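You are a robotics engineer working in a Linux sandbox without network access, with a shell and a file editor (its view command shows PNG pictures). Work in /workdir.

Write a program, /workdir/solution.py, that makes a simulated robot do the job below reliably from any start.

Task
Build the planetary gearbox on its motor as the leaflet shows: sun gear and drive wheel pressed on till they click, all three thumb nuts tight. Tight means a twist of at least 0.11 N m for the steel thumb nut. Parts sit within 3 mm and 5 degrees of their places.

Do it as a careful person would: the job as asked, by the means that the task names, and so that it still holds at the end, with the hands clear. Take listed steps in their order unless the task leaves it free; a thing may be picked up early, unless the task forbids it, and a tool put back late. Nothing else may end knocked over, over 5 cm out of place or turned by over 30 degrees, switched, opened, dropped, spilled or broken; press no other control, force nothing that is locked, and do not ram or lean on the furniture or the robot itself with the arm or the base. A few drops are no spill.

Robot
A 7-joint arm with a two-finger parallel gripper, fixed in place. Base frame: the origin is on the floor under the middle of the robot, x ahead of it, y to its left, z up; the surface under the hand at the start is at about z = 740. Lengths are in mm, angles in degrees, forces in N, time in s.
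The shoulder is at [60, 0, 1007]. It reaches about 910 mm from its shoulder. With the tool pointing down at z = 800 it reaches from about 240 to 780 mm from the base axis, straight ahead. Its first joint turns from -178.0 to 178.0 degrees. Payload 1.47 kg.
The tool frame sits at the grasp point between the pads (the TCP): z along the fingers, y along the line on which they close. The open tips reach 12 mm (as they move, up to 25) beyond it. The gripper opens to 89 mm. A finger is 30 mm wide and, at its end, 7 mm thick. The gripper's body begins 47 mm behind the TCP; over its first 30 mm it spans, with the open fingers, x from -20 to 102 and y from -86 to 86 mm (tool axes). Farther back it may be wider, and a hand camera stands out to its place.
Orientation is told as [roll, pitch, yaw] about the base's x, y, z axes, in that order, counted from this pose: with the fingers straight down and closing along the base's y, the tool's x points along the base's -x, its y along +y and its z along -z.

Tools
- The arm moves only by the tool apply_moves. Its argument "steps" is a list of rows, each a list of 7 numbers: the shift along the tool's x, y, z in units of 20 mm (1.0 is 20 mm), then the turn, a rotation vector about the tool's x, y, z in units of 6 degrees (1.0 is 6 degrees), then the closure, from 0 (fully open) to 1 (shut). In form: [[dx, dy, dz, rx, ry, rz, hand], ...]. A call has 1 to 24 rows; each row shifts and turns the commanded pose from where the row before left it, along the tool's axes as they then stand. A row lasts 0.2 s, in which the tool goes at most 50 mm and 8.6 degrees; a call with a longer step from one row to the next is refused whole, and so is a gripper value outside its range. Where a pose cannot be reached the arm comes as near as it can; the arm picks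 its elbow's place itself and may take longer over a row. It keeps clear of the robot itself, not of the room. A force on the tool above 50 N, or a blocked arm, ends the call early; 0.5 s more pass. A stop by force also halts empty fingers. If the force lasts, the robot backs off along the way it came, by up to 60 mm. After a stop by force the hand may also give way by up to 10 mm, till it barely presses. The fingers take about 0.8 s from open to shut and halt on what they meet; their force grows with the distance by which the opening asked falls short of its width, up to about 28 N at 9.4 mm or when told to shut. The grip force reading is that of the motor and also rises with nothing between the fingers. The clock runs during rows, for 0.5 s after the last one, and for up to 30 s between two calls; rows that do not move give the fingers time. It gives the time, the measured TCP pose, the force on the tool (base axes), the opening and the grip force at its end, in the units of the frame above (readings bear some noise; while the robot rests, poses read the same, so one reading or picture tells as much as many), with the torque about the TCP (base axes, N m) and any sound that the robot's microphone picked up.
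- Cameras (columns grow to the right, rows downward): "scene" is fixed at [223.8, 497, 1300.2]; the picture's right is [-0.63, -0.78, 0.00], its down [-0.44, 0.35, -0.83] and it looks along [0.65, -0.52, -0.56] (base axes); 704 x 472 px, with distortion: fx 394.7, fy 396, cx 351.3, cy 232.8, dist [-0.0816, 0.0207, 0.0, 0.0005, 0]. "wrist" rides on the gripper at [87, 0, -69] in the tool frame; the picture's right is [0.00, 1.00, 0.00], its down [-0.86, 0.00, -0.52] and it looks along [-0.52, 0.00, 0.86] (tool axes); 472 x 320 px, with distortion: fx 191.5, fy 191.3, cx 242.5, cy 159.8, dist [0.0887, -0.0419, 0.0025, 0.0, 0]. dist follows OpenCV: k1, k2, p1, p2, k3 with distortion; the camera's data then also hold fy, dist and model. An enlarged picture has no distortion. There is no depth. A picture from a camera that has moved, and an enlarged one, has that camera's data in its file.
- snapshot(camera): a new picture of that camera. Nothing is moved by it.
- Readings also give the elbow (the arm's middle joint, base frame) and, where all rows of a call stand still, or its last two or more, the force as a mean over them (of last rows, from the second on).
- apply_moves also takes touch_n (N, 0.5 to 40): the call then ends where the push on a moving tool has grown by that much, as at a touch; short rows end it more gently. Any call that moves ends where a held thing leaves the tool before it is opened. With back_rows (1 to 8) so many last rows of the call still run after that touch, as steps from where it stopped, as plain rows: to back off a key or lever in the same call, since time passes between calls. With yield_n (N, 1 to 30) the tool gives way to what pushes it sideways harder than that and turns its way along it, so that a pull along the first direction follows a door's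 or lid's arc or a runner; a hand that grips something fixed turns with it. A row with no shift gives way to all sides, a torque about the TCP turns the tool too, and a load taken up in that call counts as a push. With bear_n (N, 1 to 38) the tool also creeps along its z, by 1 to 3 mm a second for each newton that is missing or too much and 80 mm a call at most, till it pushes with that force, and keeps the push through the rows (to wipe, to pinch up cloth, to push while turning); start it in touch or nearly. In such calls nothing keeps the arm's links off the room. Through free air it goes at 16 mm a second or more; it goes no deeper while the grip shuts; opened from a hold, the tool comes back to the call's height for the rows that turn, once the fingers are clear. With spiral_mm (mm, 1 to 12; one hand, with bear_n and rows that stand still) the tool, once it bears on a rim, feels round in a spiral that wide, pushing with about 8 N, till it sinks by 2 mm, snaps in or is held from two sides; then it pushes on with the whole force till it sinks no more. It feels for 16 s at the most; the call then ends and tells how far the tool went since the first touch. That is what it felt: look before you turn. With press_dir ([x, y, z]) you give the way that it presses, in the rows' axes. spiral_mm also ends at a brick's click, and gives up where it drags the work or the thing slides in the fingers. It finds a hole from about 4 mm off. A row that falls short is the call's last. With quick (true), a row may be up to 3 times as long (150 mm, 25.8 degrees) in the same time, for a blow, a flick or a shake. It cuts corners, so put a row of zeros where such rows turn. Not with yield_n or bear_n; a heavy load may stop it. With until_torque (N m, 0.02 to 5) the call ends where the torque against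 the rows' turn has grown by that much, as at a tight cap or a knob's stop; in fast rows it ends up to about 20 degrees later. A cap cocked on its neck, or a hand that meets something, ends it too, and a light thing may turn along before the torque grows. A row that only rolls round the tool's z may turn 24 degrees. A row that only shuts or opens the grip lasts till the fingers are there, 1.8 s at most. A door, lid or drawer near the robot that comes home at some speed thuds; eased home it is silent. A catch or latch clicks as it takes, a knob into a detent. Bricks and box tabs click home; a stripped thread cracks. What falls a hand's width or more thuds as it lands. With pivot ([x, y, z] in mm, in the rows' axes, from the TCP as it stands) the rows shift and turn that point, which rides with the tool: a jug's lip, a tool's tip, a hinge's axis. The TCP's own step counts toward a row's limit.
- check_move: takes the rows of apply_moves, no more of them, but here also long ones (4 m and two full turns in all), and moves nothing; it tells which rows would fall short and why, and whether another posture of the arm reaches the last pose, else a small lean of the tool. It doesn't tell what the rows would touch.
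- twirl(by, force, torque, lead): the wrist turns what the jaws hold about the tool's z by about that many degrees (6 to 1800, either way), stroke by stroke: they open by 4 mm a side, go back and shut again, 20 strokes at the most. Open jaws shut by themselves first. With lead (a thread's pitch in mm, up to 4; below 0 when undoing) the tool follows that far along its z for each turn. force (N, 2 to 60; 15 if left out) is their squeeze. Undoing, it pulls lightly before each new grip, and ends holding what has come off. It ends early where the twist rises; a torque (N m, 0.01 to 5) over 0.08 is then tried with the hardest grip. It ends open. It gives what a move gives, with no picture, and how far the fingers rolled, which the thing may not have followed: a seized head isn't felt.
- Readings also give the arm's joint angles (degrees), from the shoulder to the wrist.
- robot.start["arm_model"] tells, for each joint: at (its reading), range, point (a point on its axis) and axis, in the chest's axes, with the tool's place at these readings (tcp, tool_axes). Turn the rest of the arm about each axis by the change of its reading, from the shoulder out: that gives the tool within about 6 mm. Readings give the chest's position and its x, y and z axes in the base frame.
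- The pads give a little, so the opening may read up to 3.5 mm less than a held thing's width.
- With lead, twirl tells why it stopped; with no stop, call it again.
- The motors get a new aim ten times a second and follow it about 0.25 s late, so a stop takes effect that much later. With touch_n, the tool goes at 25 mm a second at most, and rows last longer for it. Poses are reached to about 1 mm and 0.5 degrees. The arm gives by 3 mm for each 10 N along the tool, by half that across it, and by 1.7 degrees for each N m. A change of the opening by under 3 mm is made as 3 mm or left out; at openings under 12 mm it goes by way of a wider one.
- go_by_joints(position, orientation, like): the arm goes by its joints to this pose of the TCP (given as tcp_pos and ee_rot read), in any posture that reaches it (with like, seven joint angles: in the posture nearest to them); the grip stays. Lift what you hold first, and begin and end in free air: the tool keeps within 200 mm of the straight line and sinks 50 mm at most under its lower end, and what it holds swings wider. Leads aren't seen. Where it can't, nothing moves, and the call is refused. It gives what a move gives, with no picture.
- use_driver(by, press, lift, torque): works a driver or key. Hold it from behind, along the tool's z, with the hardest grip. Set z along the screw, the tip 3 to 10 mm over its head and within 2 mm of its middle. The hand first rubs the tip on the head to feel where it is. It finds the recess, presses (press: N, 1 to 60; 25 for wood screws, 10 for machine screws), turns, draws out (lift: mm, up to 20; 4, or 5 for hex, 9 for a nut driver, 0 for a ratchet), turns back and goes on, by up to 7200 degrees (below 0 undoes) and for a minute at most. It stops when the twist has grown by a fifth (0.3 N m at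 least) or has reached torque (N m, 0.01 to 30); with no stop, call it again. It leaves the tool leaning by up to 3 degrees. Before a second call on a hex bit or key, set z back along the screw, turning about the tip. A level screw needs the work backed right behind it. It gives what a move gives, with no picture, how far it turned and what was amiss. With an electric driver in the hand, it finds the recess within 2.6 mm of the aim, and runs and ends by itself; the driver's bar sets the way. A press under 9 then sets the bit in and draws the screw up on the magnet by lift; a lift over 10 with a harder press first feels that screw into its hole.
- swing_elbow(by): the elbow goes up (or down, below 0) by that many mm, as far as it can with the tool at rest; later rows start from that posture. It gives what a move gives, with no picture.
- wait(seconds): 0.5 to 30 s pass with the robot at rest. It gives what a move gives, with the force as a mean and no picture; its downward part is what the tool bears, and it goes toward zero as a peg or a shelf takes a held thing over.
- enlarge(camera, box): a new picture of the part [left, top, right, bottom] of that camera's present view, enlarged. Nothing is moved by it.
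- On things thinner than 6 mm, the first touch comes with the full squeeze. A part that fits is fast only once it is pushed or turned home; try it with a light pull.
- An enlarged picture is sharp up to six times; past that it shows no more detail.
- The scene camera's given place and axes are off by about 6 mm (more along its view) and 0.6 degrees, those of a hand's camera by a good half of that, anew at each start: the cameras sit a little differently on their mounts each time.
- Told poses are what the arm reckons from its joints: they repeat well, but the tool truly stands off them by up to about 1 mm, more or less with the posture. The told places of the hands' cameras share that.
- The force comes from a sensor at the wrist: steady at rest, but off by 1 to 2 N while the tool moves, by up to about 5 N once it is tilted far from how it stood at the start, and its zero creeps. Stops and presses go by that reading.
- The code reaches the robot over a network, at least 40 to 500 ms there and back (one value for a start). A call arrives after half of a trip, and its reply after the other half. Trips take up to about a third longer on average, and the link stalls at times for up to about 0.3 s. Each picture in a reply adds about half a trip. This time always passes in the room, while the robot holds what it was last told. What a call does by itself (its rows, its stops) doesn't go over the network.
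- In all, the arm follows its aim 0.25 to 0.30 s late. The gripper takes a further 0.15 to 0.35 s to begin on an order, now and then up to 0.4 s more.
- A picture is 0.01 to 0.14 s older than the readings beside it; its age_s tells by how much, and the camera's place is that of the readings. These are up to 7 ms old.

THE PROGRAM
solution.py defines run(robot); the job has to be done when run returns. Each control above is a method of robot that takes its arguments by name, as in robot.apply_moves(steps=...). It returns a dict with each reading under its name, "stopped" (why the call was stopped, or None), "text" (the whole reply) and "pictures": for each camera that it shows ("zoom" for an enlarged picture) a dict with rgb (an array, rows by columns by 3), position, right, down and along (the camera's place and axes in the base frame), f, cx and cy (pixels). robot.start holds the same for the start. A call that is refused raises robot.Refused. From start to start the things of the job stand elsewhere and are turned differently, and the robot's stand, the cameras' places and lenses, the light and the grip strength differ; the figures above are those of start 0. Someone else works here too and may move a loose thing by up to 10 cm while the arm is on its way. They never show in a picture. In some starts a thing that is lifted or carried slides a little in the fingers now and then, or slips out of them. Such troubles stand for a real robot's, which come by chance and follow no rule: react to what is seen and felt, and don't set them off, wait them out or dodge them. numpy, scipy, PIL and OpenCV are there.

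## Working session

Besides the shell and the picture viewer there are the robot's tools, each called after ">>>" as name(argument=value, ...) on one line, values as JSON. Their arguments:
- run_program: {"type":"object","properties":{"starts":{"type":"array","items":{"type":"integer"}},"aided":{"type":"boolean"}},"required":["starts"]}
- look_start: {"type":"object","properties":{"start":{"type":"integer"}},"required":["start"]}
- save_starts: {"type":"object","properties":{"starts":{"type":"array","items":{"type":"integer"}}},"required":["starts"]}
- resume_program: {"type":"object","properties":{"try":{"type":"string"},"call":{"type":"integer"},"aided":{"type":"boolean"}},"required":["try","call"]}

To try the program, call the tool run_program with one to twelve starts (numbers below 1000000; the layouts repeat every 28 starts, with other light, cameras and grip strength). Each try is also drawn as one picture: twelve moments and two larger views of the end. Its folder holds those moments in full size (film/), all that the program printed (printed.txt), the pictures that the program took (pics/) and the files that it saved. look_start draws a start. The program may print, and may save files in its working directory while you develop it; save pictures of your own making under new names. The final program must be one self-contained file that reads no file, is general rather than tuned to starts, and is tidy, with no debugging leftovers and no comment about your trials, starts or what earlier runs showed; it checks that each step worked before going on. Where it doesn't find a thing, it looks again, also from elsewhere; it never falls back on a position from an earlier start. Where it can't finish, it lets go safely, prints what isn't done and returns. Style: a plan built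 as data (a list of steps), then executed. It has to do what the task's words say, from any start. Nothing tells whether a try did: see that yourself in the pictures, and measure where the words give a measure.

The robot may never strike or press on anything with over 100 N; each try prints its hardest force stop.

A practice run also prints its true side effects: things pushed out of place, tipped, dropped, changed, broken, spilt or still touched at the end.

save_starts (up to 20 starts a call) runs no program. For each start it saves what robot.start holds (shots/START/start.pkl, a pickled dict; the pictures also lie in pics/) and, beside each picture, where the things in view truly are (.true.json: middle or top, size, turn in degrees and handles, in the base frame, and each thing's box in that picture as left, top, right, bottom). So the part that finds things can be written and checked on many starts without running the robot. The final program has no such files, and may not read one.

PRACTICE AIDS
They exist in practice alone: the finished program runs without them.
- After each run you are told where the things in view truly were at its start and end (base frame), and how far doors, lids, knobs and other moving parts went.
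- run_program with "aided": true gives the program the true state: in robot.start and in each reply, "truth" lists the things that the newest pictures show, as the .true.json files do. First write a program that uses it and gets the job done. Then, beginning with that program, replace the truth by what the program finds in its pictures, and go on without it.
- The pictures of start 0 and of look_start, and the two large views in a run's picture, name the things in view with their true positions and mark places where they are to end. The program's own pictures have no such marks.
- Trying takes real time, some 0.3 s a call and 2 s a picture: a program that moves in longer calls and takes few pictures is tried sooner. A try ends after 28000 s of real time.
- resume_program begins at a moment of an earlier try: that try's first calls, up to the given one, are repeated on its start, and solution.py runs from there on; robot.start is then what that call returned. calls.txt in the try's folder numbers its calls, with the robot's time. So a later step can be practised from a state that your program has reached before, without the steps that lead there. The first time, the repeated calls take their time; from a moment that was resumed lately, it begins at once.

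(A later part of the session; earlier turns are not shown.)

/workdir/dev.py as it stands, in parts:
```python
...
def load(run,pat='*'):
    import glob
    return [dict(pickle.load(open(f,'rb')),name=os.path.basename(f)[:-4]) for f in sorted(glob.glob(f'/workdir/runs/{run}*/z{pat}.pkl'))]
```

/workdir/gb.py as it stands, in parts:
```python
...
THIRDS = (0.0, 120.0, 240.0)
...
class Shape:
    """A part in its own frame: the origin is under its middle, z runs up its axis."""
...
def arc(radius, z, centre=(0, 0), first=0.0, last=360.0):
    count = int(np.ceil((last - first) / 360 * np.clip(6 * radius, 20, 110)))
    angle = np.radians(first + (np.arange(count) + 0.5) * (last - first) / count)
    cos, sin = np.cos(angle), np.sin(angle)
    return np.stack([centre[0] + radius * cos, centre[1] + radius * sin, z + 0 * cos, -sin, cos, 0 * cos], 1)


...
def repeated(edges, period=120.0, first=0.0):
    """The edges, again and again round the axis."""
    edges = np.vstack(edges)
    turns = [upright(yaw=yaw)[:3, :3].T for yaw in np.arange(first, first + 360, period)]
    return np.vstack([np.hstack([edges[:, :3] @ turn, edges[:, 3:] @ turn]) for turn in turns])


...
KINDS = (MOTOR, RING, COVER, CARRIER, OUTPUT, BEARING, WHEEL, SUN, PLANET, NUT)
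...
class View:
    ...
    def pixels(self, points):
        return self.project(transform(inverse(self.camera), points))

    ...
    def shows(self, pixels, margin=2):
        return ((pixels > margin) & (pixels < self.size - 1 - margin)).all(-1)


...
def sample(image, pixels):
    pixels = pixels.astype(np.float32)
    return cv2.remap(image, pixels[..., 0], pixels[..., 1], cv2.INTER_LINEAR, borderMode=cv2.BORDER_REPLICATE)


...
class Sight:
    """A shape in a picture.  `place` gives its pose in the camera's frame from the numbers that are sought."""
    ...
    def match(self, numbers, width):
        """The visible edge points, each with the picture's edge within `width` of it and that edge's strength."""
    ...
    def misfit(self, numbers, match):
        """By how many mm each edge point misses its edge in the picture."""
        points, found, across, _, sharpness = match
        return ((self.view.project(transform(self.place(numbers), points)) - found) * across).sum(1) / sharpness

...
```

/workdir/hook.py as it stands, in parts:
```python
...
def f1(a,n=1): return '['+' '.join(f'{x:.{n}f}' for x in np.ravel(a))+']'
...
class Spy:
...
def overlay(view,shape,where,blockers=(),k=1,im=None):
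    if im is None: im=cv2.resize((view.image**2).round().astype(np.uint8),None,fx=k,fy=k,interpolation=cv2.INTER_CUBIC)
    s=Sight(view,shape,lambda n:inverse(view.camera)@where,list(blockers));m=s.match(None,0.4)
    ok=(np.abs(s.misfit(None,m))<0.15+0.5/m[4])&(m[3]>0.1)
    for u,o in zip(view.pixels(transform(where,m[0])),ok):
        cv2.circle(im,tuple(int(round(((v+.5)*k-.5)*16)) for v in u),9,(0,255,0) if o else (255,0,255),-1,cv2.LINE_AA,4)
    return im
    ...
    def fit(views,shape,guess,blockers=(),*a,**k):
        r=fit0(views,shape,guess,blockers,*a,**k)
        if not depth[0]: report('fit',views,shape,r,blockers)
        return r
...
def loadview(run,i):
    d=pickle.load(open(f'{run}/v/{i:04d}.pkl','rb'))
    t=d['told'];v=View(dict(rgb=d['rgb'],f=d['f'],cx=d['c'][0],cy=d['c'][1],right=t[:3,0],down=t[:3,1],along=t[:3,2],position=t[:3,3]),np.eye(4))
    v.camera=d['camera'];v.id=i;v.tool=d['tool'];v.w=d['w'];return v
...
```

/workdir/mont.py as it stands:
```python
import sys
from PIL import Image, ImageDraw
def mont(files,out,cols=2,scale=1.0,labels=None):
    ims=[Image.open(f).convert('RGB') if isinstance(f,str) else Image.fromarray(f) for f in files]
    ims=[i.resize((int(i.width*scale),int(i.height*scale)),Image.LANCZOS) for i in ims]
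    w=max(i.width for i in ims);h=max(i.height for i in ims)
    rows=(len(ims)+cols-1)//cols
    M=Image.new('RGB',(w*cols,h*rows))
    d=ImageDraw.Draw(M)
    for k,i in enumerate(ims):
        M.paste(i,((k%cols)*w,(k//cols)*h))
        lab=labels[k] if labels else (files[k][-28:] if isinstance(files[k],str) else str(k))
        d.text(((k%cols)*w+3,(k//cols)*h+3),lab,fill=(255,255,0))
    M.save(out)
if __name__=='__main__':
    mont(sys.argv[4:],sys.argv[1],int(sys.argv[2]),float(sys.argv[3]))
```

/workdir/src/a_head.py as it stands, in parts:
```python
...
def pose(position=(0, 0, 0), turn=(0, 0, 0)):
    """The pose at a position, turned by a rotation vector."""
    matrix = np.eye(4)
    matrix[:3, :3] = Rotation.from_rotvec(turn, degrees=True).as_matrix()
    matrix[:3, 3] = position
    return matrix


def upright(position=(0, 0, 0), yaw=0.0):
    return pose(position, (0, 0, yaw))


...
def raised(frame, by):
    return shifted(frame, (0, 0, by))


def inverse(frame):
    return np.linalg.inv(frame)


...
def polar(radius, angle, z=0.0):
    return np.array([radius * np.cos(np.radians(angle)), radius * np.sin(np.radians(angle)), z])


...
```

```bash
cd /workdir && cat runs/007_start0/log.txt | cut -c1-190 | head -150
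```

```text
#1 t4 go_by_joints  P[538.4 -39.7 1000.2] R[-0.1 0.1 175.1] F[0.1 -0.1 -0.2] T[0.01 0.00 0.00] w88.8 g0.1  
#2 t5 mv2  P[538.4 -40.1 1000.2] R[-0.1 0.1 175.0] F[0.1 -0.2 -0.1] T[0.04 -0.01 0.01] w88.8 g0.0  
   search motor v[9] [596.45 103.23 789.05] yaw 0.5 lean 0.0 q 0.57
   search ring gear v[10] [602.90 -59.45 742.77] yaw 89.2 lean 0.0 q 0.76
   search gearbox cover v[11] [435.20 -30.82 741.47] yaw 31.8 lean 0.0 q 0.59
   search output carrier v[12] [370.43 -155.80 741.28] yaw 15.7 lean 0.0 q 0.91
   search planet carrier v[13] [520.08 35.71 743.39] yaw 70.7 lean 0.0 q 0.75
   search planet carrier v[12] [370.51 -155.93 743.98] yaw 100.6 lean 0.0 q 0.42
   search output carrier v[13] [521.85 34.97 741.00] yaw 58.3 lean 0.0 q 0.23
   search output carrier v[14] [530.85 28.75 741.22] yaw 106.6 lean 0.0 q 0.11
   search output bearing v[15] [419.91 152.96 737.56] yaw 0.0 lean 0.0 q 0.75
   search planet gear v[16] [474.77 118.37 739.55] yaw 13.1 lean 0.0 q 0.79
   search steel thumb nut v[17] [469.57 -13.13 737.25] yaw 0.0 lean 0.0 q 0.27
   search steel thumb nut v[18] [442.87 -64.26 739.12] yaw 0.0 lean 0.0 q 0.36
   search planet gear v[19] none
   search steel thumb nut v[20] [632.13 58.73 739.75] yaw 0.0 lean 0.0 q 0.35
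   search steel thumb nut v[21] [562.89 58.14 740.27] yaw -0.0 lean 0.0 q 0.22
   search steel thumb nut v[16] [475.39 119.02 738.20] yaw 0.0 lean 0.0 q 0.28
   search planet gear v[22] none
   search output bearing v[23] [570.99 -79.59 740.09] yaw -0.0 lean 0.0 q 0.19
   search output bearing v[23] [570.92 -79.63 739.78] yaw -0.0 lean 0.0 q 0.19
#24 t18 mv5  P[608.1 -46.2 1000.1] R[-0.1 30.9 175.1] F[-0.2 0.2 0.0] T[-0.03 -0.03 -0.02] w88.8 g0.1  
   search drive wheel v[31] [756.14 -65.45 738.56] yaw 0.0 lean 0.0 q 0.92
   search sun gear v[32] [706.85 20.55 742.04] yaw 3.2 lean 0.0 q 0.90
   search planet gear v[33] [627.31 332.18 739.32] yaw 12.0 lean 0.0 q 0.69
   search planet gear v[34] [829.15 -122.62 740.19] yaw 14.7 lean 0.0 q 0.21
   search steel thumb nut v[35] [714.47 72.22 740.05] yaw 0.0 lean 0.0 q 0.71
   search planet gear v[36] [831.33 -175.76 740.56] yaw 22.0 lean 0.0 q 0.26
   search drive wheel v[37] [895.38 31.87 739.76] yaw 0.0 lean 0.0 q 0.45
   search drive wheel v[37] [895.55 32.18 739.45] yaw 0.0 lean 0.0 q 0.45
   search steel thumb nut v[38] [899.39 -132.41 740.21] yaw -0.0 lean 0.0 q 0.32
   search steel thumb nut v[39] [900.83 -182.85 740.79] yaw -0.0 lean 0.0 q 0.31
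   search steel thumb nut v[36] [831.18 -176.43 739.68] yaw 0.0 lean 0.0 q 0.26
   search steel thumb nut v[34] [831.05 -124.62 737.85] yaw 0.0 lean 0.0 q 0.29
   search steel thumb nut v[40] [631.96 57.93 739.31] yaw 0.0 lean 0.0 q 0.36
   search steel thumb nut v[33] [624.51 332.49 739.79] yaw 0.0 lean 0.0 q 0.22
   search steel thumb nut v[33] [624.90 332.47 739.18] yaw 0.0 lean 0.0 q 0.19
#41 t29 mv10  P[519.7 301.1 999.9] R[0.2 31.2 -146.6] F[-0.1 -0.1 -0.1] T[0.02 -0.01 0.00] w88.8 g0.0  
   search steel thumb nut v[48] [556.26 272.54 739.21] yaw 0.0 lean 0.0 q 0.69
   search planet gear v[49] [560.10 357.39 747.76] yaw 16.3 lean 0.0 q 0.46
   search steel thumb nut v[50] [539.96 209.56 732.68] yaw 0.0 lean 0.0 q 0.78
   search steel thumb nut v[51] [629.83 335.09 740.74] yaw -0.0 lean 0.0 q 0.28
   search planet gear v[52] [715.71 71.15 740.77] yaw 23.9 lean 0.0 q 0.22
   search planet gear v[50] [540.90 213.31 740.60] yaw 30.1 lean 0.0 q 0.19
   search steel thumb nut v[49] [561.61 359.62 741.40] yaw -0.0 lean 0.0 q 0.29
   search steel thumb nut v[53] [631.02 147.26 739.57] yaw 0.0 lean 0.0 q 0.29
#54 t38 mv5  P[461.3 262.8 1000.2] R[0.2 0.1 -146.7] F[0.0 0.0 0.0] T[0.00 0.01 0.00] w88.8 g0.0  
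   search motor v[61] [449.22 17.34 788.43] yaw 33.7 lean 0.0 q 0.16
   search output carrier v[62] [521.11 37.87 741.88] yaw 69.5 lean 0.0 q 0.52
   search planet gear v[63] [426.25 157.14 739.34] yaw 13.5 lean 0.0 q 0.24
   search steel thumb nut v[64] [410.70 -5.17 739.09] yaw 0.0 lean 0.0 q 0.32
   search steel thumb nut v[65] [468.26 -4.16 740.93] yaw 0.0 lean 0.0 q 0.24
   search drive wheel v[64] none
   search planet gear v[66] [540.66 214.99 739.40] yaw 10.5 lean 0.0 q 0.13
   search steel thumb nut v[67] [477.11 116.18 739.37] yaw 0.0 lean 0.0 q 0.22
   search steel thumb nut v[68] [632.16 149.26 740.41] yaw 0.0 lean 0.0 q 0.23
   search steel thumb nut v[69] [561.80 148.81 739.53] yaw 0.0 lean 0.0 q 0.21
   search drive wheel v[70] [471.09 0.20 740.05] yaw 0.0 lean 0.0 q 0.14
   search steel thumb nut v[71] [561.98 66.06 739.36] yaw 0.0 lean 0.0 q 0.20
#72 t51 mv17  P[412.4 -325.7 1000.2] R[0.2 -0.2 137.1] F[0.0 0.1 0.2] T[-0.02 0.00 0.00] w88.8 g0.1  
   search planet carrier v[79] [369.54 -156.53 744.22] yaw 94.6 lean 0.0 q 0.40
   search output carrier v[80] [517.34 33.09 739.03] yaw 66.2 lean 0.0 q 0.53
   search steel thumb nut v[81] [436.78 -77.79 739.07] yaw -0.0 lean 0.0 q 0.29
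   search output bearing v[82] none
#83 t59 mv5  P[463.8 -372.8 1000.8] R[0.2 30.9 137.2] F[0.0 0.1 0.1] T[-0.01 0.00 0.00] w88.8 g0.1  
   search planet carrier v[90] [650.62 -328.69 739.73] yaw 108.1 lean 0.0 q 0.15
   search steel thumb nut v[91] [632.07 -583.75 739.50] yaw 0.0 lean 0.0 q 0.34
   search planet gear v[91] [630.13 -581.62 740.06] yaw 0.8 lean 0.0 q 0.18
   search steel thumb nut v[92] [741.24 -465.07 740.73] yaw -0.0 lean 0.0 q 0.31
   search steel thumb nut v[93] [741.69 -399.05 741.28] yaw -0.0 lean 0.0 q 0.34
   search steel thumb nut v[94] [742.83 -461.98 740.84] yaw -0.0 lean 0.0 q 0.32
   search steel thumb nut v[95] [741.97 -399.01 740.97] yaw -0.0 lean 0.0 q 0.32
   search planet gear v[96] [560.76 -416.00 739.49] yaw 4.3 lean 0.0 q 0.10
   search planet gear v[97] [526.37 -419.30 738.71] yaw 3.7 lean 0.0 q 0.20
   search drive wheel v[98] [552.93 -498.71 740.00] yaw 0.0 lean 0.0 q 0.18
   search planet gear v[99] [531.33 -452.42 739.95] yaw 11.5 lean 0.0 q 0.10
   search planet gear v[92] [739.13 -467.14 739.62] yaw 19.9 lean 0.0 q 0.19
   search output bearing v[100] [870.49 -405.86 739.83] yaw 0.0 lean 0.0 q 0.36
   search planet gear v[101] [565.22 -450.20 739.98] yaw 20.7 lean 0.0 q 0.11
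#102 t75 mv24  P[347.0 470.5 999.6] R[0.4 30.7 -121.6] F[-0.1 0.2 -0.2] T[0.00 -0.02 -0.01] w88.8 g0.0  
#103 t76 mv4  P[237.6 521.5 999.3] R[0.2 30.7 -108.8] F[0.0 -0.1 0.0] T[0.01 0.00 0.01] w88.8 g0.0  
#110 t83 mv5  P[214.5 454.9 1000.1] R[0.1 -0.1 -108.9] F[0.0 -0.4 0.3] T[0.06 0.01 0.01] w88.8 g0.1  
   search planet gear v[117] [542.81 213.97 740.33] yaw 27.8 lean 0.0 q 0.20
   search steel thumb nut v[118] [557.35 153.72 740.41] yaw -0.0 lean 0.0 q 0.25
#119 t94 mv24  P[389.0 -347.4 1001.7] R[0.2 0.1 133.3] F[0.0 -0.4 -0.2] T[0.06 0.00 -0.01] w88.8 g0.0  
#120 t96 mv8  P[135.3 -473.1 1001.7] R[0.0 0.0 99.4] F[-0.1 0.0 -0.2] T[0.00 -0.01 0.00] w88.8 g0.1  
#127 t102 mv5  P[146.7 -541.9 1001.7] R[-0.1 31.1 99.1] F[0.2 -0.5 0.0] T[0.06 0.03 0.00] w88.8 g0.1  
THING motor [596.5 103.2 789.0] 0.57
THING ring gear [602.9 -59.5 742.8] 0.76
THING gearbox cover [435.2 -30.8 741.5] 0.59
THING output carrier [370.4 -155.8 741.3] 0.91
THING planet carrier [520.1 35.7 743.4] 0.75
THING output bearing [419.9 153.0 737.6] 0.75
THING planet gear [474.8 118.4 739.6] 0.79
THING drive wheel [756.1 -65.5 738.6] 0.92
THING sun gear [706.9 20.5 742.0] 0.90
THING planet gear [627.3 332.2 739.3] 0.69
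THING steel thumb nut [714.5 72.2 740.1] 0.71
THING steel thumb nut [556.3 272.5 739.2] 0.69
THING steel thumb nut [540.0 209.6 732.7] 0.78
#134 t112 mv24  P[516.4 90.2 865.0] R[0.1 -0.1 -169.0] F[0.0 -0.2 0.0] T[0.03 0.00 0.00] w88.8 g0.1  
#135 t113 mv2  P[516.2 89.9 865.2] R[0.1 -0.1 -169.0] F[0.0 -0.0 0.1] T[0.01 0.02 0.01] w88.8 g0.0  
   search motor v[136] [596.89 104.13 790.33] yaw 0.4 lean 0.0 q 0.79
   fit motor v[136] [596.91 104.16 790.32] yaw 0.6 lean 0.4 q 0.78
#137 t117 mv17  P[595.0 104.4 864.6] R[-0.1 0.0 71.1] F[0.0 0.1 0.3] T[0.00 0.01 0.01] w88.8 g0.1  
   search motor v[138] [599.62 100.06 790.09] yaw 0.5 lean 0.0 q 0.64
   fit motor v[138] [599.53 100.00 790.22] yaw 0.5 lean 0.5 q 0.71
#139 t122 mv17  P[594.7 104.9 864.8] R[0.2 0.1 -169.1] F[0.1 -0.1 0.2] T[0.03 0.02 0.01] w88.8 g0.0  
   search motor v[140] [596.72 103.25 789.26] yaw 0.3 lean 0.0 q 0.76
   fit motor v[140] [596.67 103.15 789.18] yaw 0.4 lean 0.4 q 0.80
#141 t127 mv17  P[595.1 104.6 864.4] R[0.0 -0.2 -49.1] F[0.1 -0.1 0.2] T[-0.03 0.01 0.00] w88.8 g0.1  
   search motor v[142] [595.40 99.54 789.94] yaw 0.4 lean 0.0 q 0.61
   fit motor v[142] [595.45 99.53 789.89] yaw 0.4 lean 0.5 q 0.69
#143 t130 mv1  P[595.1 104.6 864.5] R[0.0 -0.2 -49.1] F[0.0 0.1 0.1] T[-0.01 0.03 0.00] w0.0 g22.6  
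#144 t135 mv20  P[594.7 106.7 836.8] R[0.1 -0.1 -169.3] F[0.2 -0.1 -0.2] T[0.00 0.01 0.00] w0.0 g22.9  
#145 t139 mv20 {'touch_n': 3} P[594.5 106.7 827.0] R[0.1 -0.1 -169.3] F[0.0 0.0 0.3] T[0.01 0.03 0.01] w0.0 g22.7 STOP stopped in row 20: the force on the tool changed by as much as was aske
#146 t141 mv3  P[594.7 106.6 827.0] R[0.1 -0.1 -169.3] F[0.0 0.1 0.3] T[-0.01 0.01 0.00] w0.0 g22.5  
#147 t142 mv4  P[594.9 106.8 826.9] R[0.1 -0.1 -169.3] F[0.1 0.2 2.1] T[-0.03 0.00 0.01] w0.0 g22.6  
#148 t144 mv4  P[594.9 106.8 826.9] R[0.2 -0.1 -169.3] F[-0.7 0.0 4.8] T[-0.03 0.03 0.01] w0.0 g22.4  
#149 t146 mv4  P[594.9 106.8 826.9] R[0.2 -0.1 -169.3] F[-1.8 -0.2 6.6] T[-0.01 0.07 0.00] w0.0 g22.5  
#150 t147 mv4  P[594.9 106.8 826.9] R[0.2 -0.1 -169.3] F[-0.8 0.0 4.8] T[-0.03 0.04 0.01] w0.0 g22.8  
#151 t149 mv4  P[594.9 106.8 826.9] R[0.1 -0.1 -169.3] F[0.0 0.2 3.0] T[0.01 0.03 0.00] w0.0 g22.6  
#152 t150 mv4  P[594.7 106.8 826.9] R[0.1 -0.2 -169.3] F[0.2 0.2 0.9] T[0.02 0.06 0.00] w0.0 g22.4  
#153 t152 mv4  P[594.9 106.8 828.0] R[0.1 -0.1 -169.3] F[0.0 -0.2 0.0] T[0.03 0.00 0.00] w0.0 g22.8  
#154 t153 mv4  P[595.1 106.7 828.9] R[0.1 -0.1 -169.3] F[0.1 -0.1 -0.0] T[0.00 0.02 0.00] w0.0 g22.5  
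#155 t155 mv3  P[596.1 105.0 915.9] R[0.1 -0.1 -169.3] F[-0.2 0.1 -0.3] T[-0.04 -0.02 0.00] w0.0 g23.0  
#156 t157 mv1  P[596.5 104.8 916.1] R[0.1 -0.1 -169.3] F[0.1 -0.1 -0.1] T[0.00 0.04 0.00] w88.8 g0.1  
#157 t159 mv8  P[523.0 -51.2 861.5] R[-0.1 0.2 173.5] F[0.4 -0.4 -0.4] T[0.05 0.01 0.00] w88.8 g0.0  
   search ring gear v[158] [602.13 -61.51 742.23] yaw 88.5 lean 0.0 q 0.81
#159 t163 mv14  P[603.4 -59.9 862.2] R[0.1 -0.2 -96.5] F[0.3 -0.1 0.1] T[0.02 0.05 0.01] w88.8 g0.2  
   search ring gear v[160] [602.35 -61.98 742.12] yaw 88.8 lean 0.0 q 0.75
#161 t169 mv24  P[603.3 -60.0 806.8] R[-0.2 0.0 83.5] F[0.1 -0.1 0.0] T[0.00 0.03 0.01] w88.8 g0.0  
#162 t170 mv1  P[603.3 -60.1 806.8] R[-0.2 0.0 83.6] F[0.1 -0.1 -0.0] T[-0.02 0.03 0.01] w88.8 g0.1  
   search ring gear v[163] [602.53 -61.34 742.26] yaw 88.6 lean 0.0 q 0.77
   fit ring gear v[158, 160, 163] [602.32 -61.60 742.58] yaw 88.6 lean 0.0 q 0.71
#164 t172 mv3  P[603.0 -59.5 892.3] R[-0.2 0.0 83.6] F[0.1 -0.2 0.1] T[0.03 0.02 0.01] w88.8 g0.0  
#165 t176 mv15  P[355.3 -23.9 861.2] R[-0.2 -0.1 175.1] F[0.6 -0.2 -0.5] T[-0.01 0.02 0.00] w88.8 g0.1  
   search gearbox cover v[166] [434.81 -31.25 743.73] yaw 31.3 lean 0.0 q 0.70
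#167 t180 mv14  P[435.3 -31.1 861.3] R[-0.1 -0.1 -95.0] F[0.3 -0.1 -0.1] T[0.00 0.00 0.00] w88.8 g0.0  
   search gearbox cover v[168] [435.26 -31.80 742.93] yaw 31.3 lean 0.0 q 0.65
#169 t187 mv24  P[435.8 -30.8 806.3] R[0.0 0.1 85.0] F[0.0 0.1 0.0] T[-0.01 0.00 0.00] w88.8 g0.1  
#170 t188 mv1  P[435.6 -30.8 806.5] R[0.0 0.1 85.0] F[0.2 -0.1 0.1] T[0.00 0.03 0.01] w88.8 g0.1  
   search gearbox cover v[171] [435.22 -31.31 743.75] yaw 31.3 lean 0.0 q 0.61
   fit gearbox cover v[166, 168, 171] [435.16 -31.20 743.66] yaw 31.2 lean 0.0 q 0.57
#172 t190 mv3  P[435.5 -30.9 890.7] R[0.0 0.1 85.1] F[-0.3 -0.5 -0.5] T[0.07 -0.01 0.00] w88.8 g0.0  
#173 t193 mv12  P[298.5 -118.7 861.0] R[-0.1 0.3 153.0] F[0.5 -0.3 -0.6] T[0.00 -0.03 0.01] w88.8 g0.1  
   search output carrier v[174] [368.74 -155.47 743.31] yaw 15.8 lean 0.0 q 0.90
#175 t197 mv14  P[370.3 -155.7 861.1] R[-0.1 -0.1 -117.2] F[0.1 -0.2 -0.2] T[0.05 -0.02 0.00] w88.8 g0.1  
   search output carrier v[176] [368.91 -156.07 742.05] yaw 15.7 lean 0.0 q 0.98
#177 t203 mv24  P[370.2 -155.3 806.0] R[0.0 0.1 63.1] F[0.4 0.1 -0.1] T[-0.01 0.07 0.01] w88.8 g0.1  
```

View /workdir/start0/pics/000_scene.png

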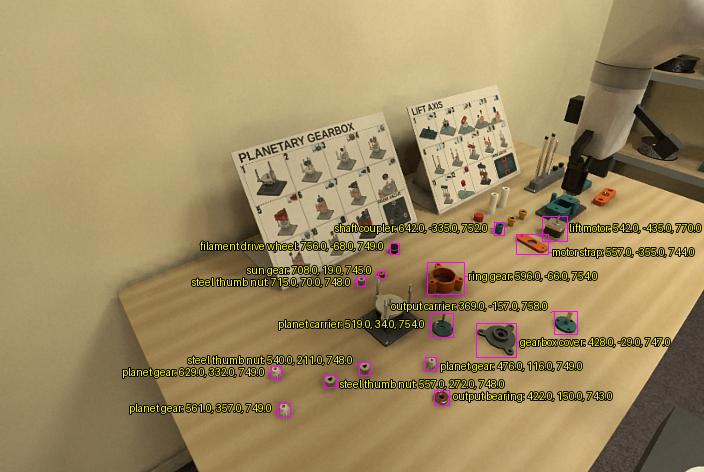

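```bash
cd /workdir && cat runs/007_start0/log.txt | cut -c1-150 | tail -n +151 | grep -v '^#' ; cat > t3.py <<'E'
import sys,pickle,numpy as np
from hook import *
from mont import mont
run=sys.argv[1]; ids=[int(a) for a in sys.argv[3:]]
F=pickle.load(open(run+'/fits.pkl','rb'));S={s.name:s for s in KINDS}
ims=[];lab=[]
for i in ids:
    fs=[f for f in F if f['ids']==[i]]
    v=loadview(run,i)
    if fs:
        f=max(fs,key=lambda f:f['q'])
        ims.append(overlay(v,S[f['shape']],f['pose'],k=float(sys.argv[2])));lab.append(f"{i} {f['shape']} {f['q']:.2f}")
    else:
        ims.append(cv2.resize((v.image**2).astype(np.uint8),None,fx=float(sys.argv[2]),fy=float(sys.argv[2])));lab.append(str(i))
mont(ims,'tmp/o.png',cols=2,labels=lab)
E
python3 t3.py runs/007_start0 1.6 140 163 171 49
```

```text
   search output carrier v[179] [368.99 -156.08 743.14] yaw 15.6 lean 0.0 q 0.95
   fit output carrier v[174, 176, 179] [369.08 -155.77 742.73] yaw 15.6 lean 0.0 q 0.32
   search planet carrier v[182] [519.06 34.89 743.82] yaw 72.5 lean 0.0 q 0.85
   search planet carrier v[184] [519.78 34.44 742.24] yaw 69.5 lean 0.0 q 0.95
   search planet carrier v[187] [519.48 35.17 744.01] yaw 69.3 lean 0.0 q 0.89
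   fit planet carrier v[182, 184, 187] [519.58 35.22 743.86] yaw 69.6 lean 0.0 q 0.34
   search output bearing v[190] [422.48 150.55 741.10] yaw 0.0 lean 0.0 q 0.53
   search output bearing v[192] [423.42 149.80 740.85] yaw 0.0 lean 0.0 q 0.71
   search output bearing v[195] [422.13 152.26 740.97] yaw 0.0 lean 0.0 q 0.96
   fit output bearing v[190, 192, 195] [422.30 151.83 741.65] yaw 0.0 lean 0.0 q 0.28
   search planet gear v[198] [475.62 116.70 742.80] yaw 12.0 lean 0.0 q 0.70
   search planet gear v[200] [476.42 116.73 742.07] yaw 11.8 lean 0.0 q 0.78
   search planet gear v[203] [475.75 117.71 742.15] yaw 11.8 lean 0.0 q 0.77
   fit planet gear v[198, 200, 203] [476.05 117.23 743.18] yaw 11.1 lean 0.0 q 0.34
   search steel thumb nut v[206] [556.67 271.92 741.63] yaw 0.0 lean 0.0 q 0.71
   search steel thumb nut v[208] [557.53 272.02 741.92] yaw 0.0 lean 0.0 q 0.63
   search steel thumb nut v[211] [556.69 273.44 741.65] yaw 0.0 lean 0.0 q 0.84
   fit steel thumb nut v[206, 208, 211] [557.16 272.45 743.03] yaw 0.0 lean 0.0 q 0.28
   search steel thumb nut v[214] [540.31 211.84 742.06] yaw 0.0 lean 0.0 q 0.61
   search steel thumb nut v[216] [541.33 211.45 741.87] yaw 0.0 lean 0.0 q 0.69
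   search steel thumb nut v[219] [540.35 212.95 741.83] yaw 0.0 lean 0.0 q 0.67
   fit steel thumb nut v[214, 216, 219] [540.75 212.17 743.45] yaw 0.0 lean 0.0 q 0.32
```

View /workdir/tmp/o.png

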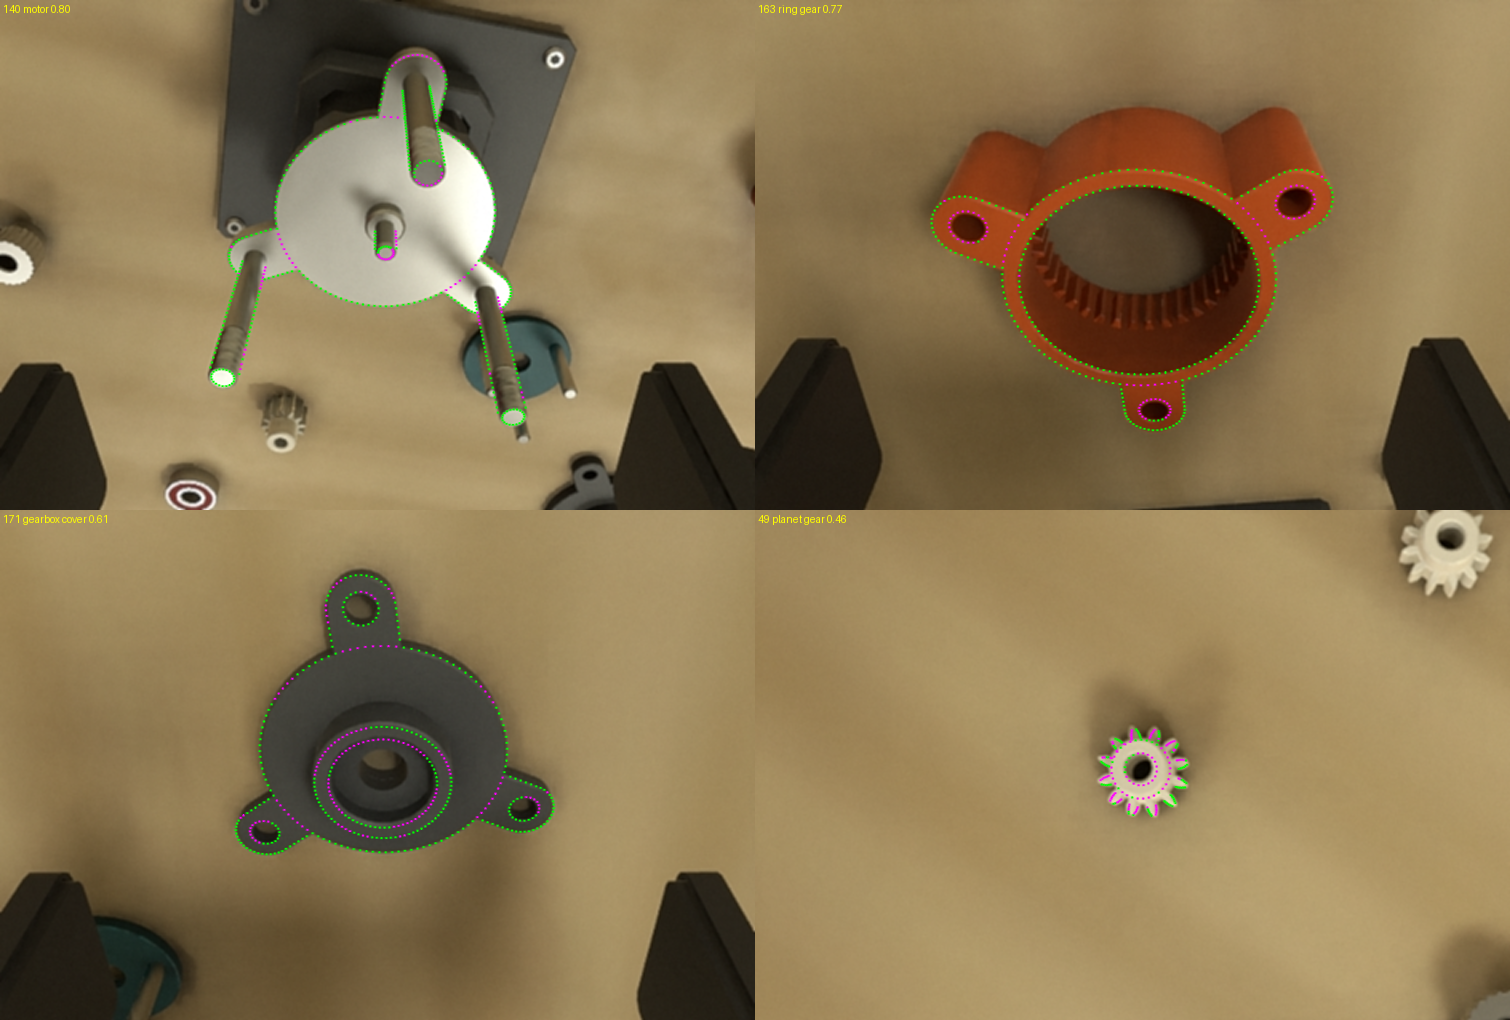

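```bash
cd /workdir && cat > t4.py <<'E'
import sys,pickle,glob,numpy as np,collections,copy
from hook import *
S={s.name:s for s in KINDS}
res=collections.defaultdict(list)
def feat(views,shape,P,r,z,three_at=0,widths=(0.8,0.5,0.4,0.3,0.3)):
    # fit z and r of a circle (or 3 circles), xy free
    n=np.array([0,0,z,r],float)
    for w in widths:
        def sh(n):
            o=repeated([arc(n[3],n[2],(three_at,0))]) if three_at else arc(n[3],n[2])
            return o
        s=Shape('x',1,1,0,[],shape.solids,None,[sh(n)])
        s.solids=[(x,y,i+0.5 if i>0 else i,o-0.5,b,t-0.5) for x,y,i,o,b,t in shape.solids]
        rows=[];J=[];W=[]
        for v in views:
            si=Sight(v,s,lambda m,v=v:inverse(v.camera)@P@upright((n[0],n[1],0)))
            m=si.match(None,w)
            if not len(m[0]): continue
            pts=m[0]
            if three_at:
                c=np.array([polar(three_at,a) for a in THIRDS]);k=np.linalg.norm(pts[:,None,:2]-c[None,:,:2],axis=2).argmin(1);cc=c[k]
            else: cc=np.zeros_like(pts)
            rad=(pts-cc)*(1,1,0);rad/=np.linalg.norm(rad,axis=1,keepdims=True)
            e=si.misfit(None,m)
            J.append(np.transpose([(si.misfit(None,(pts+0.01*d,)+m[1:])-e)/0.01 for d in (np.array([1,0,0]),np.array([0,1,0]),np.array([0,0,1]),rad)]))
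            rows.append(e);W.append(m[3])
        if not rows: return None
        e=np.concatenate(rows);J=np.vstack(J);W=np.concatenate(W);d=np.zeros(4)
        for _ in range(6):
            ww=W/(1+((e+J@d)/(0.3*w))**2)
            d=-np.linalg.solve(J.T*ww@J+np.eye(4)*0.05,J.T*ww@e)
        n+=d
    return n,(np.sqrt(W)*(np.abs(e+J@d)<0.2)).mean()
FE={'ring gear':[(24,29,0),(27.35,29,0),(27.35,0,0),(3.4,29,35.5)],
'gearbox cover':[(27.35,4,0),(27.35,0,0),(14.35,14,0),(11.4,14,0),(3.4,4,35.5),(14.35,4,0),(5.2,7,0),(11.4,7,0)],
'planet carrier':[(19.75,3.8,0),(19.75,0,0),(5.15,3.8,0),(1.8,27,15),(2.5,26.3,15)],
'output carrier':[(19.75,6.5,0),(19.75,0,0),(2.8,6.5,15),(3.3,36,0),(4,35.3,0)],
'output bearing':[(10.7,7,0),(9.65,7,0),(5.95,7,0),(4.6,7,0),(11,0,0)],
'planet gear':[(2.95,18,0),(5.4,18,0)],'sun gear':[(2.7,10,0)],
'steel thumb nut':[(8.4,16,0),(3.75,16,0)],'drive wheel':[(10,16.6,0),(10,0.4,0)]}
def tablez(views,p):
    best=[]
    for z in np.arange(p[2]-8,p[2]+6,0.25):
        ims=[]
        for v in views:
            g=np.stack(np.meshgrid(np.arange(-40,40,.4),np.arange(-40,40,.4)),-1)+p[:2]
            px=v.pixels(np.dstack([g,np.full(g.shape[:2],z)]))
            im=sample(v.smooth,px);ims.append((im,v.shows(px)))
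    return None
for run in sorted(glob.glob('runs/007_*')):
    F=pickle.load(open(run+'/fits.pkl','rb'))
    mz=[l for l in open(run+'/printed.txt') if l.startswith('CAL')][0]
    mz=float(mz.split('[')[3].split(']')[0].split()[2]);out=[]
    for f in F:
        if len(f['ids'])!=3: continue
        sh=S[f['shape']];vs=[loadview(run,i) for i in f['ids']]
        r=max((fit(vs,sh,raised(f['pose'],dz),shift=(3,3,3),widths=(2,1.5,1,.7,.4,.3,.3)) for dz in(-1,1,2.5)),key=lambda r:r.quality)
        out.append(f"{sh.name.split()[0][:2]+sh.name.split()[1][:2]} {r.pose[2,3]-mz:.1f} q{r.quality:.2f}")
        for fe in FE[sh.name]:
            q=feat(vs,sh,r.pose,*fe)
            if q: res[sh.name,fe].append([q[0][0],q[0][1],q[0][2]+r.pose[2,3]-mz,q[0][3],q[1]])
    print(run,mz,' | '.join(out))
for k,v in res.items():
    v=np.array(v);print(k,len(v),'z-plate',f1(np.percentile(v[:,2],[25,50,75]),2),'r',f1(np.percentile(v[:,3],[25,50,75]),2),'q %.2f'%np.median(v[:,4]))
E
python3 t4.py
```

```text
runs/007_start0 790.7 rige -48.1 q0.71 | geco -47.0 q0.57 | ouca -48.0 q0.32 | plca -46.8 q0.35 | oube -48.7 q0.49 | plge -47.5 q0.34 | stth -47.7 q0.28 | stth -47.2 q0.31
runs/007_start110 789.3 rige -48.0 q0.66 | geco -46.7 q0.54 | ouca -47.7 q0.54 | stth -47.5 q0.44 | drwh -47.7 q0.34 | suge -47.2 q0.38 | stth -47.9 q0.30
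runs/007_start15 779.52 rige -47.9 q0.74 | ouca -47.7 q0.52 | plge -47.2 q0.61 | drwh -47.5 q0.54 | plge -47.2 q0.52 | plge -46.7 q0.58 | oube -46.9 q0.66 | geco -46.5 q0.56
runs/007_start20 783.09 stth -47.2 q0.33 | plge -47.7 q0.49 | geco -46.8 q0.53
runs/007_start29 783.87 rige -48.3 q0.60 | geco -47.0 q0.54 | ouca -48.4 q0.41 | plca -47.5 q0.74 | oube -49.1 q0.39 | suge -47.6 q0.58 | stth -47.5 q0.38
runs/007_start60 792.12 rige -48.0 q0.74 | ouca -48.2 q0.75 | stth -47.4 q0.60 | stth -48.0 q0.66 | drwh -48.2 q0.51 | plge -47.7 q0.75 | suge -48.2 q0.84 | plge -47.7 q0.81 | stth -47.8 q0.55 | oube -47.8 q0.64
('ring gear', (24, 29, 0)) 5 z-plate [-19.13 -19.07 -19.02] r [23.95 24.06 24.10] q 0.79
('ring gear', (27.35, 29, 0)) 5 z-plate [-19.14 -18.94 -18.91] r [27.37 27.38 27.40] q 0.55
('ring gear', (27.35, 0, 0)) 5 z-plate [-46.85 -46.76 -46.69] r [27.37 27.38 27.53] q 0.81
('ring gear', (3.4, 29, 35.5)) 5 z-plate [-19.13 -19.09 -18.98] r [3.10 3.19 3.21] q 0.77
('gearbox cover', (27.35, 4, 0)) 5 z-plate [-42.72 -42.71 -42.65] r [27.33 27.34 27.41] q 0.50
('gearbox cover', (27.35, 0, 0)) 5 z-plate [-46.12 -45.65 -45.00] r [27.47 27.71 27.71] q 0.49
('gearbox cover', (14.35, 14, 0)) 5 z-plate [-34.21 -34.18 -33.81] r [14.64 14.72 14.82] q 0.58
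('gearbox cover', (11.4, 14, 0)) 5 z-plate [-34.60 -33.75 -33.64] r [11.21 11.21 11.24] q 0.58
('gearbox cover', (3.4, 4, 35.5)) 5 z-plate [-42.76 -42.69 -42.68] r [3.23 3.24 3.28] q 0.64
('gearbox cover', (14.35, 4, 0)) 5 z-plate [-42.75 -42.72 -42.18] r [14.81 14.89 14.94] q 0.47
('gearbox cover', (5.2, 7, 0)) 5 z-plate [-38.57 -38.42 -38.41] r [5.29 5.33 5.38] q 0.76
('gearbox cover', (11.4, 7, 0)) 5 z-plate [-38.92 -38.41 -38.29] r [11.29 11.41 11.60] q 0.51
('output carrier', (19.75, 6.5, 0)) 5 z-plate [-41.78 -41.42 -41.09] r [19.80 19.85 19.91] q 0.72
('output carrier', (19.75, 0, 0)) 5 z-plate [-47.03 -46.93 -46.80] r [19.85 19.92 19.97] q 0.59
('output carrier', (2.8, 6.5, 15)) 5 z-plate [-41.77 -41.48 -41.36] r [2.72 2.74 2.75] q 0.70
('output carrier', (3.3, 36, 0)) 5 z-plate [-12.25 -12.02 -11.77] r [3.19 3.19 3.26] q 0.68
('output carrier', (4, 35.3, 0)) 5 z-plate [-13.04 -13.04 -12.46] r [3.94 3.95 4.01] q 0.66
('planet carrier', (19.75, 3.8, 0)) 2 z-plate [-43.65 -43.36 -43.07] r [19.81 19.82 19.83] q 0.64
('planet carrier', (19.75, 0, 0)) 2 z-plate [-46.57 -46.53 -46.48] r [19.87 19.96 20.05] q 0.54
('planet carrier', (5.15, 3.8, 0)) 2 z-plate [-43.41 -43.23 -43.05] r [5.12 5.13 5.13] q 0.76
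('planet carrier', (1.8, 27, 15)) 2 z-plate [-20.46 -20.35 -20.24] r [1.69 1.71 1.73] q 0.65
('planet carrier', (2.5, 26.3, 15)) 2 z-plate [-21.52 -21.45 -21.38] r [2.37 2.41 2.46] q 0.69
('output bearing', (10.7, 7, 0)) 4 z-plate [-41.93 -41.25 -40.42] r [10.51 10.54 10.59] q 0.69
('output bearing', (9.65, 7, 0)) 4 z-plate [-41.12 -40.89 -40.61] r [9.35 9.38 9.46] q 0.81
('output bearing', (5.95, 7, 0)) 4 z-plate [-40.99 -40.90 -40.64] r [5.92 5.97 6.01] q 0.77
('output bearing', (4.6, 7, 0)) 4 z-plate [-41.34 -41.01 -40.47] r [4.14 4.38 4.59] q 0.78
('output bearing', (11, 0, 0)) 4 z-plate [-48.28 -47.95 -47.34] r [10.99 11.09 11.13] q 0.59
('planet gear', (2.95, 18, 0)) 7 z-plate [-29.42 -29.39 -29.06] r [2.60 2.61 2.63] q 0.80
('planet gear', (5.4, 18, 0)) 7 z-plate [-29.92 -29.66 -29.63] r [5.46 5.48 5.48] q 0.70
('steel thumb nut', (8.4, 16, 0)) 9 z-plate [-31.88 -31.55 -31.39] r [8.19 8.24 8.28] q 0.64
('steel thumb nut', (3.75, 16, 0)) 9 z-plate [-31.81 -31.44 -31.38] r [3.71 3.74 3.76] q 0.68
('drive wheel', (10, 16.6, 0)) 3 z-plate [-31.42 -31.14 -31.02] r [9.94 9.94 9.96] q 0.79
('drive wheel', (10, 0.4, 0)) 3 z-plate [-47.05 -46.98 -46.94] r [9.88 9.90 10.04] q 0.71
('sun gear', (2.7, 10, 0)) 3 z-plate [-38.15 -37.86 -37.67] r [2.66 2.68 2.68] q 0.77
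```

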